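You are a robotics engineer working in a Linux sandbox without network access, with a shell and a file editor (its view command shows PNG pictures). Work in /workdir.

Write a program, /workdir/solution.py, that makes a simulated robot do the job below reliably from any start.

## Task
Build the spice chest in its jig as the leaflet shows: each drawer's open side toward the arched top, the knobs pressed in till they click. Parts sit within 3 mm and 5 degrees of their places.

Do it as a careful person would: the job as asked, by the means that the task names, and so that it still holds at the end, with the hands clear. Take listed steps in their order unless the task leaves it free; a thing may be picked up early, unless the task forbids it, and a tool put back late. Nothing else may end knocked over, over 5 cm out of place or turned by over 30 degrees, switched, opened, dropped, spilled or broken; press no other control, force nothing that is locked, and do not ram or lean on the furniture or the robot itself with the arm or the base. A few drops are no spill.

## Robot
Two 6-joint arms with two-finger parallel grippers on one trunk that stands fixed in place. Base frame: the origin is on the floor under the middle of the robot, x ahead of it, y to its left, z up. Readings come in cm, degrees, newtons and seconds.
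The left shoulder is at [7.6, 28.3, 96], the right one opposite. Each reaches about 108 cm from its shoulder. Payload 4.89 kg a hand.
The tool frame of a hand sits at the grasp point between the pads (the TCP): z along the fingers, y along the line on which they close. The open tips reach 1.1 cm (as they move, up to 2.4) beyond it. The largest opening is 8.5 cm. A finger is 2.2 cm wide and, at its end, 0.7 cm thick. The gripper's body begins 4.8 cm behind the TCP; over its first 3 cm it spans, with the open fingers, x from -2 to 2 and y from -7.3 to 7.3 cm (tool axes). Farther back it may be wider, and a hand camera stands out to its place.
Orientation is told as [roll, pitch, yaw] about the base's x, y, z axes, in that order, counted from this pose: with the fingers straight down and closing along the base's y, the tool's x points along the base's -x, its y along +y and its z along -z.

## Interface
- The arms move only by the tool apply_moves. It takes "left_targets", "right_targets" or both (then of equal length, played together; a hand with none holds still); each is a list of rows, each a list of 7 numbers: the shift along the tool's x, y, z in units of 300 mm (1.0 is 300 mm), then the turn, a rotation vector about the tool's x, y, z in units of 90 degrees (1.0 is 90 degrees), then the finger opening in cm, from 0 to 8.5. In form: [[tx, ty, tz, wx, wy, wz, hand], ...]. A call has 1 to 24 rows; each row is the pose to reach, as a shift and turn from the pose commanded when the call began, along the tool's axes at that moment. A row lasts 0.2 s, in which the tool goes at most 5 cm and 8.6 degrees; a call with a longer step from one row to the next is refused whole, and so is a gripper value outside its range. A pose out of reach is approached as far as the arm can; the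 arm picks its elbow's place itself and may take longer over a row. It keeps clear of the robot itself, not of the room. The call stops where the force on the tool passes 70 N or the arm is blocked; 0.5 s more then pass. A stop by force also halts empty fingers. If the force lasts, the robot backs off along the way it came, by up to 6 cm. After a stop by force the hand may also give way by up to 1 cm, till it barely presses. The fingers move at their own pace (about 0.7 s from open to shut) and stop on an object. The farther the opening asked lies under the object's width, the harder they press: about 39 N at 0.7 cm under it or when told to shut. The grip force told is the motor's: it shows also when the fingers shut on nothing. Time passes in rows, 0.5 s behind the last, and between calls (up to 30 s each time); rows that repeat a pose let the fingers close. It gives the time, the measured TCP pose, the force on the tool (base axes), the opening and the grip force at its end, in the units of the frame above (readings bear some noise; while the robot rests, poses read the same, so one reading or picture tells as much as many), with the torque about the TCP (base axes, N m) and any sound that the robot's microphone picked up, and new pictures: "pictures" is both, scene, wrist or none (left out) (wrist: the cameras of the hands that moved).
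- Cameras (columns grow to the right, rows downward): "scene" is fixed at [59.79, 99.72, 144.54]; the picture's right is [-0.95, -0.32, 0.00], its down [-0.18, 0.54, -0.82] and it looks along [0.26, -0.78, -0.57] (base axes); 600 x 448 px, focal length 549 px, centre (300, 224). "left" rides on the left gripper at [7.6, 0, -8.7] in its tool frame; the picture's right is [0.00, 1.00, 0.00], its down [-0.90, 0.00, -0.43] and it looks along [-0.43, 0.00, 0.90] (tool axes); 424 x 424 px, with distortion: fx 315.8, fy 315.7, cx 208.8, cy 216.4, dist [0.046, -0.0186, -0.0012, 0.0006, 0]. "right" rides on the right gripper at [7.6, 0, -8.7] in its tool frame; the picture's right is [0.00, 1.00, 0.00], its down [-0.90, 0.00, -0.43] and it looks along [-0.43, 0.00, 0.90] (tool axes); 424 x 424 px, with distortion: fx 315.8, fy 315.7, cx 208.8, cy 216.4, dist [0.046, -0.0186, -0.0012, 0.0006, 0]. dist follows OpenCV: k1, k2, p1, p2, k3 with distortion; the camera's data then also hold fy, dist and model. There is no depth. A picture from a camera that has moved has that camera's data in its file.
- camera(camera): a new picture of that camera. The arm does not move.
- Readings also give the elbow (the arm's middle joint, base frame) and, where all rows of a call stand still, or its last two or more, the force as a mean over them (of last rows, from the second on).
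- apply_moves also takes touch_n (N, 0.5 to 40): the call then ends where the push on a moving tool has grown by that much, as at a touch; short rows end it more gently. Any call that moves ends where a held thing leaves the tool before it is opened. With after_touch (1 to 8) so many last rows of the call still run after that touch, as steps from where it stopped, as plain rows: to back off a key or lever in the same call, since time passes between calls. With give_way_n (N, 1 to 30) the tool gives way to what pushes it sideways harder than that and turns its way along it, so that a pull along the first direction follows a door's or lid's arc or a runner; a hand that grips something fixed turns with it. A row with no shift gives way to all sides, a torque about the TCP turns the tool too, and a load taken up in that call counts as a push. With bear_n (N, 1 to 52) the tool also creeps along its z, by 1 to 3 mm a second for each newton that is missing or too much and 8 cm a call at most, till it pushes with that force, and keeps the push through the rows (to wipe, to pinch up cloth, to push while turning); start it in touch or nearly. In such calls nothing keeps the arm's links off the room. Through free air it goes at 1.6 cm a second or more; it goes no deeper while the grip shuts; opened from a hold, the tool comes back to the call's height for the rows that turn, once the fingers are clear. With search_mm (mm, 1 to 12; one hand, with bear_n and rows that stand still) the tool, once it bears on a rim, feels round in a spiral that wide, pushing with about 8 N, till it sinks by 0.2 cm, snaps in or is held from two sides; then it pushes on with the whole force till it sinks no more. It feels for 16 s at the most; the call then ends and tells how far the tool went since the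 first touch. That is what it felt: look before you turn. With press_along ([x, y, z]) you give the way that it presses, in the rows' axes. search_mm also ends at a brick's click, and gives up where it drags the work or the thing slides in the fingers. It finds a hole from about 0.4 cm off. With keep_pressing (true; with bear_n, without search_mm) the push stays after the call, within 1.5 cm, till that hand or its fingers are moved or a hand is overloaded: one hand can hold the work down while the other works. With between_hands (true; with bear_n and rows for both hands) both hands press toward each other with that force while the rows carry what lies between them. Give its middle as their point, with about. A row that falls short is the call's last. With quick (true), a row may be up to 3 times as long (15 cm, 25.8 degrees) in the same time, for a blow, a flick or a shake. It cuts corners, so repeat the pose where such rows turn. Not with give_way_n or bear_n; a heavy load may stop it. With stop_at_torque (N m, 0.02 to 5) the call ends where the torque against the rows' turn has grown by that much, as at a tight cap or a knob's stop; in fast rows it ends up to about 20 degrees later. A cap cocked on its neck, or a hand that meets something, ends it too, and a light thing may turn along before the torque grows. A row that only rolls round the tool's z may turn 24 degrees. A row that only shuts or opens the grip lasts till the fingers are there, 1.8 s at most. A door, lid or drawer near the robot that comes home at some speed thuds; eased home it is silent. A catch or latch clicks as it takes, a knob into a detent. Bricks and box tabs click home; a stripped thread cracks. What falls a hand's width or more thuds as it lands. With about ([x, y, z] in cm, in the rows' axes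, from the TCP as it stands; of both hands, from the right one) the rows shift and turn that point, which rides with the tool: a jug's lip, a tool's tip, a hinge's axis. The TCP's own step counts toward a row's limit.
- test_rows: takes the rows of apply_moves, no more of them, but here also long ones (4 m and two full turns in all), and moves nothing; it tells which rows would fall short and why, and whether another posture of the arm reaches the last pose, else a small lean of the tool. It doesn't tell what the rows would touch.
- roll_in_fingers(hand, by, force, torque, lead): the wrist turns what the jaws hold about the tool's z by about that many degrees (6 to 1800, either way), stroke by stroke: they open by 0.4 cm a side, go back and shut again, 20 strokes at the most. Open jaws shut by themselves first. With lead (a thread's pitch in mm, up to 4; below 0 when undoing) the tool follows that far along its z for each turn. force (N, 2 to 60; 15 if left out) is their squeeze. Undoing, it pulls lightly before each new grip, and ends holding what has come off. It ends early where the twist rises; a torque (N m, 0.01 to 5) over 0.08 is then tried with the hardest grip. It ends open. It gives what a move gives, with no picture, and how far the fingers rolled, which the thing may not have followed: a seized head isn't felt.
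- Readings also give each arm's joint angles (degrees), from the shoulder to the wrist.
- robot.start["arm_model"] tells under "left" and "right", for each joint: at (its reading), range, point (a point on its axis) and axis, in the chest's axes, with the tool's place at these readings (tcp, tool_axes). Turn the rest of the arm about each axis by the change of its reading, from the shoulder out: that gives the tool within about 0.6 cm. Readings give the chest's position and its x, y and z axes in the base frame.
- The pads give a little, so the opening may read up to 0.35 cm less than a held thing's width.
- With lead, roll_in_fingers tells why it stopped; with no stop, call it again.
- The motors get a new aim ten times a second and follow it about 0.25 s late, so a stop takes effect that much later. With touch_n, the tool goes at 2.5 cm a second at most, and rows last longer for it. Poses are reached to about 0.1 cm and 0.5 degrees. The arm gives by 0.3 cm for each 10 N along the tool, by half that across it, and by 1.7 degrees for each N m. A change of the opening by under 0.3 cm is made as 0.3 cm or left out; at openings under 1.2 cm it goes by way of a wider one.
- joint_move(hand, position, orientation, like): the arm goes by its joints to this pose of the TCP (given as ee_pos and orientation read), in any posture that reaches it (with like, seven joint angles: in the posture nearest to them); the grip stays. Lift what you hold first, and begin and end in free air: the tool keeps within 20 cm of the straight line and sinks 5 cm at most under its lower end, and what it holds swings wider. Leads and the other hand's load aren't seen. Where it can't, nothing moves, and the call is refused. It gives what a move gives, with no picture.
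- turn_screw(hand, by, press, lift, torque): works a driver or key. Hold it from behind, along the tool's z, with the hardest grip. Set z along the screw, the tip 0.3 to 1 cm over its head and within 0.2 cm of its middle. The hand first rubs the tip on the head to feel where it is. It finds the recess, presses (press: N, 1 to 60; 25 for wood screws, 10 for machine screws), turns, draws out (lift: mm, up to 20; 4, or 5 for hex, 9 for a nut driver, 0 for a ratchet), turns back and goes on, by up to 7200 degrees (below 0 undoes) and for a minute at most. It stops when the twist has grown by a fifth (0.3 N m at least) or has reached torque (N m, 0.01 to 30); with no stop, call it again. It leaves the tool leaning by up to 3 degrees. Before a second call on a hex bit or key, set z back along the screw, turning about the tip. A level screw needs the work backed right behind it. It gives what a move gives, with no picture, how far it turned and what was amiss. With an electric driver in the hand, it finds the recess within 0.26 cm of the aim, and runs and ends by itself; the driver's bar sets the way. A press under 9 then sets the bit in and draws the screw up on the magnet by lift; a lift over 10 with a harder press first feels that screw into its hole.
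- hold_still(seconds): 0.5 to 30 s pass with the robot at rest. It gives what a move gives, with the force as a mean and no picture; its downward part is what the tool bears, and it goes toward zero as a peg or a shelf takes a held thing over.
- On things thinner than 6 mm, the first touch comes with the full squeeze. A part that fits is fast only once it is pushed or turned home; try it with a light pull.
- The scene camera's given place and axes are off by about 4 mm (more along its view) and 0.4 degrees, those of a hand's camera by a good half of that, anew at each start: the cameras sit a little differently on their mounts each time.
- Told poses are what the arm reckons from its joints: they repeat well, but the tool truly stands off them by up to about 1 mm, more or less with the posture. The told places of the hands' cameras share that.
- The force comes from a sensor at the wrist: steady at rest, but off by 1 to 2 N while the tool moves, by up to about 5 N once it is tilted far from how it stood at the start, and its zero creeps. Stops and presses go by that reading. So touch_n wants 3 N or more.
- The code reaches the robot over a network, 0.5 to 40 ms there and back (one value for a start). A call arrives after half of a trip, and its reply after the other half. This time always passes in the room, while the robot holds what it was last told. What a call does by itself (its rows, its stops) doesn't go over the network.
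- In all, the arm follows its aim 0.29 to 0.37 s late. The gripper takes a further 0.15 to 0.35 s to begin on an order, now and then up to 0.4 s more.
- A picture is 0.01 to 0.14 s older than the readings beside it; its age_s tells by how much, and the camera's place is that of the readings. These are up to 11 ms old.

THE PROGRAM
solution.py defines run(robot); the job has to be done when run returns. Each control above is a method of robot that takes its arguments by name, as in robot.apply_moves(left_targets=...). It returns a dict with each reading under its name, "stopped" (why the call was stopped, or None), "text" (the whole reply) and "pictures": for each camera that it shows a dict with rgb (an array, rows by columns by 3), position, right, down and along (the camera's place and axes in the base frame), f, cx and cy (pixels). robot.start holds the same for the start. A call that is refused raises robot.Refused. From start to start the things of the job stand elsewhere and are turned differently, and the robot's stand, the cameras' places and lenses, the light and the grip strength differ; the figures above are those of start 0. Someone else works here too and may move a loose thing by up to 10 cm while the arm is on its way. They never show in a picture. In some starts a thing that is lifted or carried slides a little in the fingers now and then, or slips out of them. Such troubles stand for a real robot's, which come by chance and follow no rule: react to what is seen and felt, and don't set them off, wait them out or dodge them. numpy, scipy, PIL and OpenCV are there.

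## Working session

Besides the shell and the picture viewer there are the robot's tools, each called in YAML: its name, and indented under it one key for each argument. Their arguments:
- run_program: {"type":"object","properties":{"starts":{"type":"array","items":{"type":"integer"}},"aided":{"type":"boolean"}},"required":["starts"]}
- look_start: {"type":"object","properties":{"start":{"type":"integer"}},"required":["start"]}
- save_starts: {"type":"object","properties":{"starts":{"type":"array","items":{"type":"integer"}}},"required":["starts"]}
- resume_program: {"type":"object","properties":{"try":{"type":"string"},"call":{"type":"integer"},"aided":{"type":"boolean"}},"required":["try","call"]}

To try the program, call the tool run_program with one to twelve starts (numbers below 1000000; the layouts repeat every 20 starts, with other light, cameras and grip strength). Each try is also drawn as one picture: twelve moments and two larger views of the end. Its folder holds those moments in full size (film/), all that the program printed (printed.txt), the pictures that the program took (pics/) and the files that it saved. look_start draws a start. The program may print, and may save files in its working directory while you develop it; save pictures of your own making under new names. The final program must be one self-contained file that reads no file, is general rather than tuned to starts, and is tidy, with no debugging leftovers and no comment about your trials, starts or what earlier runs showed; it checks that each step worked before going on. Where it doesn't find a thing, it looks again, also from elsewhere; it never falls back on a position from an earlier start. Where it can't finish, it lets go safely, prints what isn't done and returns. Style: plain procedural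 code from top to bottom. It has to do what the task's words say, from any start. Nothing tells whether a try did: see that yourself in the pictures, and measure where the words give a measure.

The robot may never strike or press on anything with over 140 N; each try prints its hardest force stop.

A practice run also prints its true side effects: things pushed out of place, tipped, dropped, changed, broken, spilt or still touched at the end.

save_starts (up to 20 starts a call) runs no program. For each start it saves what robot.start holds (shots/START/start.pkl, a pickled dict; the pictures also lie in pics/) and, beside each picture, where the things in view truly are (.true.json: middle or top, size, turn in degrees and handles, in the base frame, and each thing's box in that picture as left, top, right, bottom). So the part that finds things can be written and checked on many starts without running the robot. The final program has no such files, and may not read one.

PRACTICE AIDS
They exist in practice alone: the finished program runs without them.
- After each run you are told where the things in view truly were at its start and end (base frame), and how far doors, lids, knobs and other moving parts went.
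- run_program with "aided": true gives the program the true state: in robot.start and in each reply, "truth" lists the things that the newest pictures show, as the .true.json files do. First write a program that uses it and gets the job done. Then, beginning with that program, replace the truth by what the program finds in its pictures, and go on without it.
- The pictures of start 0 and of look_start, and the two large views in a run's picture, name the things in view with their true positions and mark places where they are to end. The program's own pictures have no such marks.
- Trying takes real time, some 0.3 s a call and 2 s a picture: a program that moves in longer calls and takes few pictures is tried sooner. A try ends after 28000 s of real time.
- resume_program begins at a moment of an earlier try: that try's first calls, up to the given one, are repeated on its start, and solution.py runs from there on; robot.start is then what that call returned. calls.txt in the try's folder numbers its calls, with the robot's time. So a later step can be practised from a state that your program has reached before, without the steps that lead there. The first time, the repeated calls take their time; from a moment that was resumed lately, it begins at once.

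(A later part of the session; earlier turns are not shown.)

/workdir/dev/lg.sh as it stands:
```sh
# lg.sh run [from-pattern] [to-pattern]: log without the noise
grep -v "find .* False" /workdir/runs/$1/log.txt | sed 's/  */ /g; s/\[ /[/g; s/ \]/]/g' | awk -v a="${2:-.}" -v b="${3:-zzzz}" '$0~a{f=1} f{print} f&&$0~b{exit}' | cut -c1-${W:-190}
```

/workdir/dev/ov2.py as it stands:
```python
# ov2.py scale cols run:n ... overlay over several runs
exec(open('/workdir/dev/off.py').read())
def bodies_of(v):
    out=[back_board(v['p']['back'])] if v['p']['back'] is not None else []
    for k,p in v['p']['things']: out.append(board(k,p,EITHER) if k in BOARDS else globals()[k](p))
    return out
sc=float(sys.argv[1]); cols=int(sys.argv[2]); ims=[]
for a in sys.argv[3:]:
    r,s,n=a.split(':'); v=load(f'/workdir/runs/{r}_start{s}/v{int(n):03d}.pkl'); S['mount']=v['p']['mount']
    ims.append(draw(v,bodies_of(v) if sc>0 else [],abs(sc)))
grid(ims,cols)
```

```bash
cd /workdir/dev; W=150 sh lg.sh 042_start62 "338s" "CHECKPOINT" | grep -v "pairing\|held" | head -16; W=130 sh lg.sh 042_start40 "1000s|10[0-9][0-9]s" | grep "fallen\|TROUBLE\|PLACED" | head -8; python3 ov2.py 1.1 3 042:40:79 042:40:80 042:40:81 042:62:49 042:62:51 042:62:56; grep -h FINAL ../runs/039_start23[0-3]/log.txt | grep -v "knob\|drawer" | awk '{printf "%s %s %s; ", $4,$5,$6}'
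```

```text
338s p48 DROPPED end None [79.2 0.93 89.66]
338s p48 TROUBLE a part slipped out of the fingers None
340s p48 LOST end 0.00 [79.19 0.93 89.66] [79.2 0.92 90.71]
343s p48 CHECKPOINT lost3
1003s p111 PLACED divider [0. 3.85] 0.13 278.00 [-0.03 -0. -0.17] [-0.03 0.08 -0.24]
1003s p111 PLACED divider [0. 3.85] 0.11 289.00 [0. 0.01 -0.14] [0.02 -0.13 -0.13]
1022s p112 PLACED divider [0. 3.85] 0.13 341.00 [0.01 -0.01 -0.19] [0.1 0.16 -0.25]
1022s p112 PLACED divider [0. 3.85] 0.13 342.00 [-0.02 0.01 -0.19] [-0.12 -0.13 -0.25]
1045s p113 PLACED divider [0. 3.85] 0.14 310.00 [0.18 -0. -0.25] [0.07 0.18 -0.22]
1045s p113 PLACED divider [0. 3.85] 0.14 311.00 [-0.18 -0. -0.24] [-0.11 -0.16 -0.22]
1045s p113 fallen divider 0.68 479.00 [80.52 16.94 76.15] [-1. 0. 0.06] 89.96
1045s p113 TROUBLE the divider cannot be taken as it lies None
side 0.71 215.00; side 0.85 176.00; end 0.99 181.00; end 0.74 406.00; shelf 0.38 180.00; divider 0.83 12.00; divider 0.74 163.00; side 0.84 225.00; side 0.94 187.00; end 0.96 187.00; end 0.76 362.00; shelf 0.79 374.00; divider 0.89 9.00; divider 0.80 180.00; side 0.92 208.00; side 0.94 164.00; end 0.99 184.00; end 0.83 446.00; shelf 1.00 8.00; divider 0.89 196.00; divider 0.55 11.00; side 0.87 199.00; side 0.95 170.00; end 0.98 183.00; end 0.77 363.00; shelf 0.73 193.00; divider 0.99 76.00; divider 0.50 8.00; 
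```

View /tmp/a.png

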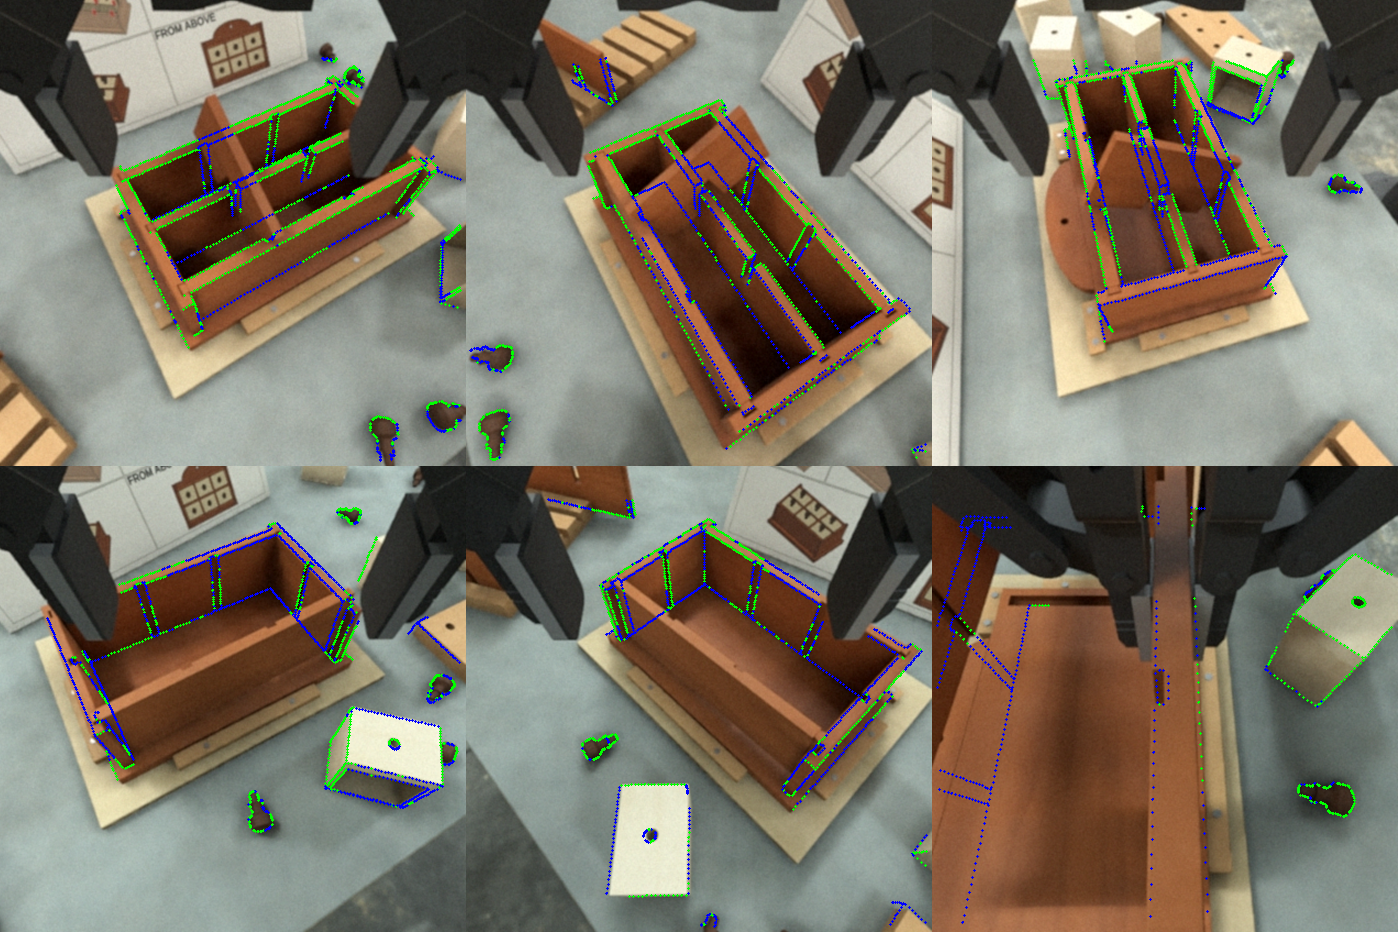

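```bash
cd /workdir/dev; wc -l p*_*.py; cat p9_run.py; cat p6c_fallen.py
```

```text
   237 p1_core.py
    55 p2_vision.py
   203 p3_fit.py
   111 p4_parts.py
   227 p5_plan.py
   193 p6_survey.py
   227 p6b_loose.py
    97 p6c_fallen.py
   155 p7_holds.py
   527 p8_steps.py
   166 p9_run.py
  2198 total


# ---------------------------------------------------------------- mishaps

def find_in_place(views, kind):
    """Notes a part that has dropped into a free place of the chest."""
    due, places = open_places()
    for place in places * (due == kind):
        part = against_chest(kind, lifted(S["back"]["pose"] @ place, CHEST_HEIGHT * (kind == "drawer")))
        part["place"] = place
        top, proud = measure_seated(part, views)
        if top is not None and part["score"] > 0.72 and (proud < 0.2 or kind not in BOARDS) and missing(kind):
            S["things"].append(part)
            return note_placed(part, place)


def seek(part):
    """Looks round the spot where a part was last known to be, and then farther afield, till it shows."""
    kind, wanted, views = part["kind"], missing(part["kind"]), []
    middle = hull_of(part)[0][:3, 3] * (1, 1, 0) + (BENCH + 3.0) * Z
    for distances in [(34, 40)] * 3 + [(46, 52)] * 3:
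        view = look_closely(middle, lambda sight: 2 * abs(sight[2] - 0.85), views, [], distances)
        views += [view] if view else []
        if view and len(views) >= 3:
            find_in_place(views[-4:], kind)
            update(views[-4:])
            if missing(kind) >= max(wanted, 1) and kind != "knob":
                find_fallen(views[-4:], kind, part["pose"])
            if missing(kind) < max(wanted, 1):
                break
    else:
        if kind in BOARDS:
            raise Trouble(f"the {kind} board is not to be seen")
        look_over([kind])
    dbg("seek", kind, missing(kind) < wanted, len(views))  #DBG
    S["lost"] = [other for other in S["lost"] if other is not part]


def recover():
    """After a mishap: finds out whether a part is still in the fingers, and gets the hands clear."""
    for hand in OTHER:
        part, rise = S["held"][hand], 6.0 * (S["command"][hand][2, 3] < BENCH + 20)
        if part is not None:
            play(hand, [S["command"][hand]] * 5)
            if opening(hand) < 0.5:
                dbg("LOST", part["kind"], opening(hand), tool_pose(hand)[:3, 3], part["pose"][:3, 3])  #DBG
                S["held"][hand] = None
                lose(part)
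            else:
                middle, half = hull_of(part)
                rise = BENCH + BACK_TOP + CHEST_HEIGHT + 2.0 - middle[2, 3] + np.abs(middle[2, :3]) @ half
                if abs(opening(hand) - part["width"]) > 0.45 or S["mishaps"] % 3 == 0:
                    part["bound for"] = None
        if rise > 0:
            settle(hand, line(S["command"][hand], drawn_back(hand, S["command"][hand], rise), 1.0), touch_n=25.0)


def set_down_here(hand):
    """Lowers the held part straight down till it rests on something, and lets go."""
    tool = S["command"][hand]
    play(hand, line(tool, lifted(tool, BENCH + 1.0 - tool[2, 3]), 0.5), touch_n=4.0)
    let_go(hand)


# ---------------------------------------------------------------- the job

def next_step():
    """Does the next thing that is to be done. Returns whether the chest is finished."""
    hand = next((hand for hand in OTHER if S["held"][hand] is not None), None)
    unsure = [part for part in S["placed"].values() if not part["sure"]]
    kind, places = open_places()
    if hand and S["held"][hand]["bound for"] is None:
        put_aside(hand)
    elif hand:
        set_in(hand)
    elif S["lost"]:
        seek(S["lost"][0])
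    elif unsure:
        make_sure(unsure[0])
    elif not places:
        return True
    elif not loose(kind):
        look_over([kind])
        if not loose(kind):
            raise Trouble(f"no {kind} is to be seen")
    elif kind in BOARDS:
        fetch_board(kind, places)
    else:
        fetch(kind, places)
    return False


def get_ready():
    """Finds the jig, the boards and the loose things."""
    S["things"] = []
    survey()
    travel("left", rest_pose("left"))
    look_over(["block", "drawer"])
    del S["fixtures"]["unseen"]
    checkpoint("survey")  #DBG
    return True


def look_at_chest():
    """Goes over the finished chest once more; a drawer or a knob that does not show in its place is made sure of again."""
    views, chest = chest_views(carry(S["back"]["pose"], (0, 0, CHEST_HEIGHT))), list(S["placed"].values())
    fit(views, [S["back"], *chest], (4, 3, 2, 1.5), loose=0.8)
    for part in chest:
        dbg("FINAL", part["kind"], part["score"], part["seen"])  #DBG
        part["sure"] = part["kind"] in BOARDS or part["seen"] < 40 or part["score"] > 0.4
    return True


def rest_arms():
    for hand in OTHER:
        travel(hand, rest_pose(hand))
    return True


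def keep_at(step):
    """Repeats the step till it says that it is done, and goes at it afresh after each mishap."""
    upset, last = False, "the work makes no headway"
    for _ in range(200):
        if S["mishaps"] > 14:
            break
        try:
            if upset:
                recover()
            upset = False
            if step():
                return
        except (Trouble, S["robot"].Refused) as trouble:
            dbg("TROUBLE", trouble, S["reading"]["stopped"])  #DBG
            upset, last = True, str(trouble)
            S["mishaps"] += 1
    raise Trouble(last)


def give_up():
    """Sets down whatever is held, gets the hands clear and tells what is not done."""
    for hand in OTHER:
        for way_out in (put_aside, set_down_here) if S["held"][hand] else ():
            with contextlib.suppress(Trouble, S["robot"].Refused):
                if S["held"][hand]:
                    S["held"][hand]["passed"] = 3
                    way_out(hand)
    with contextlib.suppress(Trouble, S["robot"].Refused):
        rest_arms()
    done = [part["kind"] for part in S["placed"].values() if part["sure"]]
    for kind in dict(STEPS):
        count = KIT.get(kind, RACK_ORDER.count(kind))
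        if done.count(kind) < count:
            print(f"Not in place: {count - done.count(kind)} of {count} ({kind}).")


def run(robot):
    begin(robot)
    try:
        for step in (get_ready, next_step, look_at_chest, next_step, rest_arms):
            keep_at(step)
        print("The spice chest is built.")
        dbg("DONE")  #DBG
    except (Trouble, robot.Refused) as trouble:
        print(f"The spice chest is not finished: {trouble}.")
        give_up()
        dbg("GAVE UP", trouble)  #DBG


# ---------------------------------------------------------------- finding fallen parts

def new_segments(view, kind):
    """Straight edges in the picture that border on this kind's colour and belong to nothing known, as pairs of pixels."""
    known = np.zeros(view["rgb"].shape[:2], np.uint8)
    for thing in (S["back"], *S["things"]):
        columns, rows = outline_of(view, thing, boxes_of(around(thing) if "hull" in thing else S["things"]))[1].round().astype(int).T
        known[rows, columns] = 1
    wanted = cv2.dilate(shows(view, kind).astype(np.uint8), np.ones((7, 7))) > cv2.dilate(known, np.ones((5, 5)))
    detector = cv2.createLineSegmentDetector(cv2.LSD_REFINE_STD, 0.8, 0.8, 1.0)
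    found = [detector.detect(view["rgb"][..., colour].astype(np.uint8))[0] for colour in (0, 2)]
    ends = np.vstack([np.zeros((0, 4))] + [lines.reshape(-1, 4) for lines in found if lines is not None]).reshape(-1, 2, 2)
    along = np.linspace(ends[:, 0], ends[:, 1], 12, axis=1)
    return ends[(np.linalg.norm(ends[:, 0] - ends[:, 1], axis=1) > 16) & (sample(wanted.astype(np.float32), along).mean(1) > 0.5)]


def new_lines(views, kind):
    """The lines in space on which such edges of several pictures agree, as pairs of ends, the best borne out first."""
    segments, lines = [new_segments(view, kind) for view in views], [np.zeros((0, 2, 3))]
    for (a, first), (b, second) in itertools.permutations([pair for pair in zip(views, segments) if len(pair[1])], 2):
        origin, ways, others = camera_pose(a)[:3, 3], rays(a, first).reshape(-1, 2, 3), rays(b, second).reshape(-1, 2, 3)
        planes = np.cross(others[:, 0], others[:, 1])
        depths = (planes @ (camera_pose(b)[:3, 3] - origin)) / (ways @ planes.T + 1e-9)
        lines.append((origin + ways[:, :, None] * depths[..., None]).transpose(0, 2, 1, 3).reshape(-1, 2, 3))
    lines = np.vstack(lines)
    lengths = np.linalg.norm(lines[:, 0] - lines[:, 1], axis=1)
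    lines = lines[np.all(np.abs(lines[..., 2] - BENCH - 9.0) < 9.3, 1) & (lengths > 2.5) & (lengths < 24.0)]
    lines = lines[box_gaps(lines.mean(1), np.array([inverse(S["fixtures"]["leaflet"][0])]), np.array([S["fixtures"]["leaflet"][1]])) > 0]
    points, votes = np.linspace(lines[:, 0], lines[:, 1], 12, axis=1), np.zeros(len(lines))
    for view, ends in zip(views, segments):
        drawn = cv2.polylines(np.zeros(view["rgb"].shape[:2], np.uint8), list((ends * 8).astype(np.int32)), False, 255, 2, cv2.LINE_AA, 3)
        votes += sample(drawn / np.float32(255), project(view, points)).mean(1)
    chosen = []
    for k in np.argsort(-(votes - 1.7) * np.sqrt(np.linalg.norm(lines[:, 0] - lines[:, 1], axis=1)))[:200]:
        if all(np.linalg.norm(np.cross(lines[k] - a, unit(b - a)), axis=1).max() > 0.6 for a, b in chosen):
            chosen.append(lines[k])
    return chosen[:10]


def frame(point, way):
    """A pose at the point with its x axis along the way."""
    pose = shift(*point)
    pose[:3, :3] = Rotation.align_vectors(way, X)[0].as_matrix()
    return pose


def in_any_light(kind, pose):
    """A part whose faces may be lit in any way."""
    part = make(kind, pose)
    part["edges"][:, 12:] = EITHER * 2
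    return part


def gap_round(part, skip):
    """The least distance of the part's core, 0.4 cm under its skin, from anything else; below zero where it would stand in it."""
    backs, halves, _ = obstacles("left", [part, "unseen", *skip])
    middle, half = hull_of(part, -0.4)
    return box_gaps(carry(middle, list(itertools.product(*[np.linspace(-h, h, 2 + int(4 * h)) for h in half]))), backs, halves).min()


def along_lines(views, body):
    """The likeliest poses of a plain box of the body's size that has one of its longer edges on a new line."""
    (middle, half), others = body["hull"], around(body)
    x, y, z = half
    edges = np.vstack([prism(np.array(oblong(-x, x, -y, y, 0))[:, :2], 2 * z, EITHER, 0.35), rim(oblong(-x, x, -y, y, -2 * z)[::-1], -Z, EITHER, EITHER, 0.35)])
    edges[:, 12:] = EITHER * 2
    plain, guesses = dict(body, edges=edges, boxes=[body["hull"]]), []
    for (a, b), axes in itertools.product(new_lines(views, body["kind"]), (np.eye(4), turn(Y, 90))):
        size = np.abs(axes[:3, :3] @ half)
        spare = size[0] - np.linalg.norm(a - b) / 2
        slide = unit(b - a) * (max(spare, 0.0) + 0.5)
        for way, roll in itertools.product((a - b, b - a), range(0, 360, 10)) if spare > -1.5 else ():
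            poses = [frame((a + b) / 2, way) @ turn(X, roll + more) @ shift(0, *size[1:]) @ axes @ inverse(middle) for more in (0, 5)]
            if (poses[0] @ middle)[2, 3] - np.abs(poses[0][2, :3]) @ half > BENCH - 1.5:
                guesses.append((search(views, plain, others, poses, (slide,), 0.2).max(), plain["pose"]))
    return [pose for _, pose in sorted(guesses, key=lambda guess: -guess[0])[:24]]


def find_fallen(views, kind, last):
    """Adds a board or a drawer that shows in any pose at all. Of turns that look alike, that nearest to its last pose is taken."""
    body = in_any_light(kind, last)
    middle, others, fits = body["hull"][0], around(body), []
    for pose, flip in itertools.product([last] + along_lines(views, body), (np.eye(4), turn(X, 180), turn(Y, 180), turn(Z, 180))):
        part = dict(body, pose=pose @ middle @ flip @ inverse(middle), spread=spread(1, 1, 1, 8, 8, 8), fallen=True)
        fit([dict(view) for view in views], [part], (4, 3, 2, 1.5), others, loose=0.2)
        if part["score"] > 0.62 and part["seen"] > 120 and gap_round(part, ("rack", "back")) > -0.2:
            fits.append(((part["score"] - 0.3 - apart(part["pose"], last)[1] / 3000) * np.sqrt(part["seen"]), part))
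    if fits:
        part = max(fits, key=lambda entry: entry[0])[1]
        if kind in ("side", "end") and apart(part["pose"] @ middle @ turn(Y, 180), last)[1] < apart(part["pose"], last)[1]:
            part["pose"] = part["pose"] @ middle @ turn(Y, 180) @ inverse(middle)
        dbg("fallen", kind, part["score"], part["seen"], hull_of(part)[0][:3, 3], part["pose"][:3, 2], heading(part["pose"]))  #DBG
        S["things"].append(part)
        if kind == "drawer":
            orient(views, part)
```

```bash
cd /workdir/dev; cat p6_survey.py; cat p4_parts.py
```

```text
# ---------------------------------------------------------------- finding the jig, the rack and the leaflet

BENCH = 74.0
MAP_STEP, MAP_X, MAP_Y = 0.25, (54.0, 122.0), (-72.0, 76.0)


def map_points(height):
    xs, ys = np.arange(*MAP_X, MAP_STEP), np.arange(*MAP_Y, MAP_STEP)
    return np.stack([*np.meshgrid(xs, ys, indexing="ij"), np.zeros((len(xs), len(ys))) + height], -1)


def visible(view, points, screens=()):
    pixels = project(view, points)
    camera = camera_pose(view)
    inside = np.all((pixels > 2) & (pixels < np.array(view["rgb"].shape[1::-1]) - 3), -1)
    inside &= (points - camera[:3, 3]) @ camera[:3, 2] > 2.0
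    inside[inside] = ~hidden(camera[:3, 3], points[inside], [*view["blockers"], *screens], 0.15)
    return inside, pixels


def tints(view):
    """The picture's colours as multiples of the bench top's colour, which is the commonest one on the bench."""
    if "tints" not in view:
        rgb = cv2.GaussianBlur(view["rgb"], (0, 0), 0.7) + 4.0
        coarse = cv2.blur(rgb, (4, 4))[::4, ::4].reshape(-1, 3)
        rows, columns = np.mgrid[0:rgb.shape[0]:4, 0:rgb.shape[1]:4]
        spots = on_level(view, np.c_[columns.ravel(), rows.ravel()], BENCH)
        coarse = coarse[(spots[:, 0] > 60) & (spots[:, 0] < 104) & (coarse[:, 1] > 75) & (coarse[:, 0] < 1.25 * coarse[:, 1])]
        hues = np.log(coarse[:, ::2] / coarse[:, 1:2])
        for hue in hues[::40]:
            alike = np.linalg.norm(hues - hue, axis=1) < 0.03
            if alike.sum() > S["bench"][view["name"]][0]:
                S["bench"][view["name"]] = alike.sum(), np.median(coarse[alike], 0)
        view["tints"] = rgb / S["bench"][view["name"]][1]
    return view["tints"]


def shows(view, kind):
    """Where the picture has the colour of this kind of thing."""
    red, green, blue = np.moveaxis(tints(view), 2, 0)
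    if kind == "drawer":
        light = red > min(1.27, 235 / S["bench"][view["name"]][1][0])
        return (light | (red > 1.12 * blue)) & (red < 1.23 * green) & (green < 1.3 * blue)
    if kind == "knob":
        return (green < 0.64) & (red > 1.23 * green) & (red < 1.56 * green)
    glaring = (view["rgb"][..., 0] > 250) & (green < 0.92) & (green > 1.3 * blue)
    if kind == "block":
        return (green > 0.6) & (green > 1.18 * blue) & (red < 1.45 * green) & ~glaring
    return (red > 1.55 * green) & (red > 0.6) | glaring


def level_map(views, kind, height, screens=()):
    """1 where all pictures that see a spot of a level plane show the kind's colour there, else -1; 0 where unseen."""
    points = map_points(height)
    level = np.full(points.shape[:2], 2.0, np.float32)
    for view in views:
        seen, pixels = visible(view, points, screens)
        level[seen] = np.minimum(level[seen], 2 * sample(shows(view, kind).astype(np.float32), pixels[seen]) - 1)
    return level * (level < 2)


def best_match(level, pattern, reach, yaws):
    """The place and turn at which a pattern (a function of x and y) agrees best with a level map."""
    steps = np.arange(-reach, reach + 0.01, MAP_STEP)
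    grid = np.stack(np.meshgrid(steps, steps, indexing="ij"), -1)
    best = (-1.0, None)
    for yaw in yaws:
        local = grid @ turn(Z, yaw)[:2, :2]
        kernel = pattern(local[..., 0], local[..., 1]).astype(np.float32)
        _, score, _, (j, i) = cv2.minMaxLoc(cv2.filter2D(level, -1, kernel / np.abs(kernel).sum(), borderType=cv2.BORDER_CONSTANT))
        if score > best[0]:
            best = score, shift(MAP_X[0] + i * MAP_STEP, MAP_Y[0] + j * MAP_STEP) @ turn(Z, yaw)
    return best


def back_pattern(x, y):
    inside = ((np.abs(x) < 7.9) & (np.abs(y) < 12.95)) | (((x - 7.9) / 4.2) ** 2 + (y / 8.0) ** 2 < 1)
    return np.where(inside, 1.0, -2.0 * ((np.abs(x - 1) < 11.5) & (np.abs(y) < 15.0)))


def rack_pattern(x, y):
    pattern = np.zeros_like(x)
    for slot, kind in enumerate(RACK_ORDER):
        off, beyond = np.abs(x - (slot - 3) * RACK_PITCH), np.abs(y) - BOARDS[kind][0]
        pattern += np.where((off < 0.5) & (beyond < 0), 1.0, -0.4 * ((off < RACK_PITCH / 2) & (beyond < 3)))
    return pattern


def match_rack(views, jig):
    level = level_map(views, "side", BENCH + RACK_FLOOR + 7.4)
    level[np.linalg.norm(map_points(0)[..., :2] - jig[:2, 3], axis=2) < 14] = 0
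    score, rack = best_match(level, rack_pattern, 20.0, range(-180, 180, 2))
    return score, lifted(rack, BENCH)


def find_jig_and_rack():
    """Looks over the bench from above till both show."""
    views = []
    for y, yaw in ((8, -15), (38, 0), (-12, -30), (55, 10), (22, 30)):
        view = look_at("left", (85.0, y, 78.0), 46.0, (yaw,), (25, 35, 45))
        views += [view] if view else []
        if len(views) < 2:
            continue
        jig_score, jig = best_match(level_map(views, "back", BENCH + BACK_TOP), back_pattern, 19.0, range(-180, 180, 4))
        rack_score, rack = match_rack(views, jig)
        dbg("survey", jig_score, jig[:2, 3], heading(jig), rack_score, rack[:2, 3], heading(rack))  #DBG
        if jig_score > 0.6 and rack_score > 0.35:
            return views, lifted(jig, BENCH + BACK_TOP), rack
    raise Trouble("the jig and the rack were not found")


def find_leaflet(views, jig):
    """Finds the white sheet that leans back behind the jig, and books the room that it takes up."""
    lean, white = shift(z=1.3) @ turn(Y, -60.0), (0.2, 0.3, 0.5)
    edges = rim(carry(lean, oblong(0, 29.6, -20.8, 20.8, 0)), lean[:3, 2], white, white, 1.0)
    sheet = {"kind": "leaflet", "edges": edges, "boxes": [], "spread": spread(1.5, 1.5, 0.3, 0.1, 0.5, 3.0)}
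    poses = [lifted(jig, -BACK_TOP) @ shift(20, y) @ turn(Z, yaw) for y in range(-18, 19, 6) for yaw in range(-15, 16, 2)]
    search(views, sheet, [], poses, (8 * jig[:3, 0], 3 * jig[:3, 1]), 0.5)
    fit(views, [sheet], (6, 4, 3, 2), loose=1.0)
    dbg("leaflet", (inverse(jig) @ sheet["pose"])[:3, 3], heading(sheet["pose"]), sheet["score"])  #DBG
    if sheet["score"] < 0.65:
        return False
    S["fixtures"]["leaflet"] = box((-1.6, -21.5, -9.0), (30.2, 21.5, 0.3), sheet["pose"] @ lean)
    S["fixtures"]["stand"] = box((-0.5, -21.5, 0), (24.0, 21.5, 1.5), sheet["pose"])
    return True


def calibrate(hand, back, views):
    """Learns how a hand's camera truly sits, from the back board seen with the wrist turned several ways."""
    middle = back["pose"][:3, 3]
    toward = bearing(hand, middle)
    for turned, distance in ((-85, 28), (-30, 24), (25, 30), (85, 28)):
        view = look_at(hand, middle, distance, (toward + turned,), (25, 35, 45, 55), (0, 20 * np.sign(-turned), 35 * np.sign(-turned)))
        views += [view] if view else []
    fit(views, [back], (12, 10, 8, 6, 5, 4, 3, 2, 2, 1.5), mounts=tuple(sorted({view["name"] for view in views})))
    dbg("calibrate", hand, len(views), back["pose"][:3, 3], rotvec(back["pose"]), back["score"], S["mount"][hand][:3, 3], rotvec(S["mount"][hand]))  #DBG
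    return back["score"] > 0.8


def stand_boards(views, rack):
    """Fits the boards to the rack's pictures, each with its slots toward the side that fits better."""
    boards = [board(kind, rack @ shift((slot - 3) * RACK_PITCH, 0, RACK_FLOOR + BOARDS[kind][2]) @ turn(Z, 90))
              for slot, kind in enumerate(RACK_ORDER)]
    base = {"pose": rack, "boxes": [RACK]}
    for yaws, far, grain in (((-3, -1.5, 0, 1.5, 3), 1.2, 0.18), ((-0.7, 0, 0.7), 0.27, 0.09)):
        for part in boards:
            poses = [part["pose"] @ turn(Z, yaw + flip) for yaw in yaws for flip in (0, 180)]
            search(views, part, [base] + [other for other in boards if other is not part], poses, (0.75 * far * rack[:3, 0], far * rack[:3, 1]), grain)
    fit(views, boards, (3, 2, 1.5), [base])
    dbg("boards", np.array([b["score"] for b in boards]))  #DBG
    return boards


def survey():
    S["fixtures"].update(bench=box((59.5, -130, 0), (200, 130, BENCH)), unseen=box((59.5, -130, 0), (200, 130, BENCH + 11)),
                         leaflet=box((0, -130, -60), (32, 130, 0), shift(96, 0, BENCH) @ turn(Y, -60)))
    views, jig, rack = find_jig_and_rack()
    back = back_board(jig)
    back["spread"] = spread(1.0, 1.0, 0.001, 0.02, 0.02, 3.0)
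    fit(views, [back], (8, 6, 4, 3), loose=3.0)
    S["fixtures"]["unseen"] = box((59.5, -130, 0), (200, 130, BENCH + 9))
    fronts = []
    for y in (0, 12, -12):
        front = look_at("left", carry(back["pose"], (24, y, 8)), 52.0, (0, -20), (48,))
        fronts += [front] if front else []
        if find_leaflet(views + fronts, back["pose"]):
            break
    for view in views:
        view["nudge"] = np.eye(4)
    for hand in ("left", "right"):
        if not calibrate(hand, back, views) and not calibrate(hand, back, views):
            raise Trouble("the cameras do not agree on the back board")
    travel("right", rest_pose("right"))
    back["spread"] = spread(0.01, 0.01, 0.01, 0.01, 0.01, 0.03)
    S["back"] = back
    S["fixtures"].update({name: box(low, high, back["pose"]) for name, (low, high) in JIG.items()})
    views = views[:2]
    for turns, distance in (((-90, 0), 30.0), ((-75, 20), 34.0), ((-100, -30), 38.0)):
        axis = heading(rack) if abs(heading(rack)) < 90 else wrap(heading(rack) + 180)
        close = [look_at("left", carry(rack, (0, 0, 8)), distance, (axis + turned,), (25, 35), (0, -np.sign(turned) * 15)) for turned in turns]
        close = [view for view in close if view]
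        views += close
        rack = match_rack(views, jig)[1]
        boards = stand_boards(close, rack)
        if min(part["score"] for part in boards) > 0.6:
            break
    else:
        raise Trouble("the boards in the rack were not made out")
    S["things"] += boards
    rack[:2, 3] = boards[3]["pose"][:2, 3]
    S["fixtures"]["rack"] = rack @ RACK[0], RACK[1]


# ---------------------------------------------------------------- the kit's shapes

# A board's origin is the middle of its top edge: x along it, z up, its slots toward +y.
# For each kind: half length, half thickness, height.
BOARDS = {"side": (7.075, 0.485, 7.9), "end": (11.12, 0.5, 7.2), "shelf": (11.12, 0.4, 7.2), "divider": (5.55, 0.4, 7.2)}
RACK_ORDER = ("divider", "side", "divider", "side", "end", "shelf", "end")
RACK_PITCH, RACK_FLOOR, RACK = 3.9, 0.8, box((-14.2, -5.2, 0), (14.2, 5.2, 2.3))
JIG = {"plate": ((-10.6, -16.0, -2.4), (12.5, 16.0, -1.5)), "back": ((-7.9, -12.95, -1.5), (7.9, 12.95, 0)),
       "arch": ((7.9, -8.0, -1.5), (12.1, 8.0, 0)), "near fence": ((-9.4, -7.9, -1.5), (-7.9, 7.9, -0.7)),
       "side fences": ((-5.0, -14.5, -1.5), (5.0, 14.5, -0.7)), "far fences": ((7.9, -13.7, -1.5), (9.4, 13.7, -0.7))}
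SIDE_Y, END_X, DIVIDER_Y, CHEST_HEIGHT, BACK_TOP = 11.65, 5.8, 3.85, 7.2, 2.33
TENON, NOTCH, BEVEL = 0.48, 0.435, 0.1
# A drawer's origin is the middle of its front, which faces up; its open side is toward +y.
DRAWER, WALL, PLATE, HOLE = (3.4, 2.4, 7.2), 0.35, 1.2, 0.4
BLOCK = (4.15, 7.0, 2.1)
# A knob's origin is the middle of its head, with the peg toward -z. Its outline as (z, radius):
KNOB = np.array([(-2.5, 0.25), (-2.38, 0.37), (-1.6, 0.37), (-1.599, 0.62), (-1.2, 0.5), (-0.7, 0.5),
                 (-0.4, 0.97), (0.4, 0.97), (0.7, 0.58)])
STANDING = spread(0.5, 0.5, 0.05, 0.2, 0.2, 4.0)
SEATED = spread(0.06, 0.06, 0.02, 0.3, 0.1, 0.4)


def circle(x, y, z, radius, corners=14):
    """A hole's outline."""
    angles = -np.arange(corners) * 2 * np.pi / corners
    return np.c_[x + radius * np.cos(angles), y + radius * np.sin(angles), np.full(corners, z)]


def prism(corners, height, against, gap=0.25):
    """The edges of an upright prism whose top, at z = 0, has these corners (x, y) counterclockwise."""
    top = np.c_[corners, np.zeros(len(corners))]
    ways = np.roll(top, -1, 0) - top
    walls = [np.cross(unit(way), Z) for way in ways]
    edges = [rim(top, Z, BRIGHT, against, gap)]
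    for k, corner in enumerate(top):
        if np.cross(walls[k - 1], walls[k])[2] > 0.5:
            edges.append(edge(corner, corner - height * Z, walls[k - 1], walls[k], EITHER, against, 0.35))
    return np.vstack(edges)


def back_board(pose):
    """The arched back; its origin is the middle of its upper face, with x toward the arch."""
    outline = rim(oblong(-7.9, 7.9, -12.95, 12.95, 0), Z, UNUSED, DEEPER)
    edges = [outline[(outline[:, 0] < 7.89) | (np.abs(outline[:, 1]) > 8.6)]]
    for y in (SIDE_Y, -SIDE_Y):
        edges.append(rim(oblong(-7.14, 7.14, y - 0.54, y + 0.54, 0)[::-1], Z, BRIGHT, BRIGHT, 0.25))
    return {"kind": "back", "pose": pose, "edges": np.vstack(edges), "spread": STANDING,
            "boxes": [box((-7.9, -12.95, -1.5), (7.9, 12.95, -0.15))]}


def board(kind, pose, against=REDDER):
    length, half, height = BOARDS[kind]
    slots = {"side": [(END_X, 0.39, 0.475, 0.5), (0, 0.29, 0.375, 0.5), (-END_X, 0.39, 0.475, 0.5)],
             "end": [(DIVIDER_Y, NOTCH, NOTCH, 0.3), (-DIVIDER_Y, NOTCH, NOTCH, 0.3)]}.get(kind, [])
    reach = length + TENON * (kind in ("end", "shelf"))
    tail = [(length, -half), (length, half)]
    if reach > length:
        tail[1:1] = [(length, 0.15 - half), (reach, 0.07 - half), (reach, half - 0.07), (length, half - 0.15)]
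    corners = list(tail)
    for x, mouth, root, depth in slots:
        corners += [(x + mouth, half), (x + root, half - depth), (x - root, half - depth), (x - mouth, half)]
    edges = [prism(corners + [(-x, -y) for x, y in tail], height - BEVEL, against)]
    notches = {"shelf": [(DIVIDER_Y, 0.0), (-DIVIDER_Y, 0.0)], "divider": [(0.0, -height)]}.get(kind, [])
    for side in (1, -1):
        edges.append(edge((-length, side * half, BEVEL - height), (length, side * half, BEVEL - height), side * Y, -Z, UNUSED, against, 0.35))
    for x, z in notches:
        edges = [rows[(np.abs(rows[:, 0] - x) > NOTCH) | (np.abs(rows[:, 2] - z) > 0.2)] for rows in edges]
        for end in (1, -1):
            at = x + end * NOTCH
            edges += [edge((at, side * half, z), (at, side * half, -height / 2), side * Y, -end * X, EITHER, EITHER, 0.35) for side in (1, -1)]
            edges += [edge((at, -half, 0), (at, half, 0), Z, -end * X, BRIGHT, EITHER, 0.2)] * (z == 0)
    gaps = [(x, mouth) for x, mouth, _, _ in slots] + [(x, NOTCH) for x, z in notches if z == 0]
    cuts = sorted([-length, length] + [x + side * mouth for x, mouth in gaps for side in (1, -1)])
    boxes = [box((x0, -half, -height), (x1, half, 0)) for x0, x1 in zip(cuts[::2], cuts[1::2])]
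    boxes += [box((-length, -half, -height), (length, half - slots[0][3], 0) if slots else (length, half, -height / 2))]
    boxes += [box((end * length, 0.13 - half, -height), (end * reach, half - 0.13, 0)) for end in (1, -1) if reach > length]
    return {"kind": kind, "pose": pose, "edges": np.vstack(edges), "boxes": boxes, "spread": STANDING,
            "hull": box((-reach, -half, -height), (reach, half, 0))}


def drawer(pose, against=CREAMER):
    x, y, height = DRAWER
    edges = [prism([(-x, -y), (x, -y), (x, y), (-x, y)], height, against), rim(circle(0, 0, 0, HOLE), Z, BRIGHT, BRIGHT),
             rim(oblong(-x, x, -y, y, BEVEL - height)[::-1], -Z, EITHER, against, 0.35),
             rim([(a, y, b) for a, b, _ in oblong(WALL - x, x - WALL, WALL - height, -PLATE, 0)], Y, BRIGHT, BRIGHT)]
    hull = box((-x, -y, -height), (x, y, 0))
    return {"kind": "drawer", "pose": pose, "edges": np.vstack(edges), "boxes": [hull], "hull": hull, "spread": STANDING}


def knob(pose, against=BROWNER):
    """The turned knob as 24 flat facets all round; only its outline against the background is used."""
    slopes = [unit((z1 - z0, 0, r0 - r1)) for (z0, r0), (z1, r1) in zip(KNOB, KNOB[1:])]
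    left, right = turn(Z, -7.5), turn(Z, 7.5)
    rows = [edge((r0, 0, z0), (r1, 0, z1), carry(left, normal), carry(right, normal), UNUSED, against, 0.15)
            for (z0, r0), (z1, r1), normal in zip(KNOB, KNOB[1:], slopes) if z1 - z0 > 0.2]
    rows += [edge((r, -0.21 * r, z), (r, 0.21 * r, z), below, above, UNUSED, against)[:1 + (r > 0.8)]
             for (z, r), below, above in zip(KNOB, [-Z] + slopes, slopes + [Z]) if np.cross(above, below)[1] > 0.1]
    rows = np.vstack(rows)
    edges = [np.c_[carry(turn(Z, yaw), rows[:, :12].reshape(-1, 3)).reshape(-1, 12), rows[:, 12:]] for yaw in range(0, 360, 15)]
    boxes = [box((-0.92 * r, -0.38 * r, z0), (0.92 * r, 0.38 * r, z1), turn(Z, yaw))
             for r, z0, z1 in ((1.0, -0.4, 0.4), (0.5, -1.6, 0.7), (0.37, -2.38, -1.6)) for yaw in (0, 45, 90, 135)]
    return {"kind": "knob", "pose": pose, "edges": np.vstack(edges), "boxes": boxes, "spread": STANDING,
            "hull": box((-0.9, -0.9, -2.5), (0.9, 0.9, 0.7))}


def block(pose, against=CREAMER):
    """The empty knob holder that lies among the parts."""
    x, y, height = BLOCK
    hull = box((-x, -y, -height), (x, y, 0))
    return {"kind": "block", "pose": pose, "edges": prism([(-x, -y), (x, -y), (x, y), (-x, y)], height, against),
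            "boxes": [hull], "hull": hull, "spread": STANDING}
```

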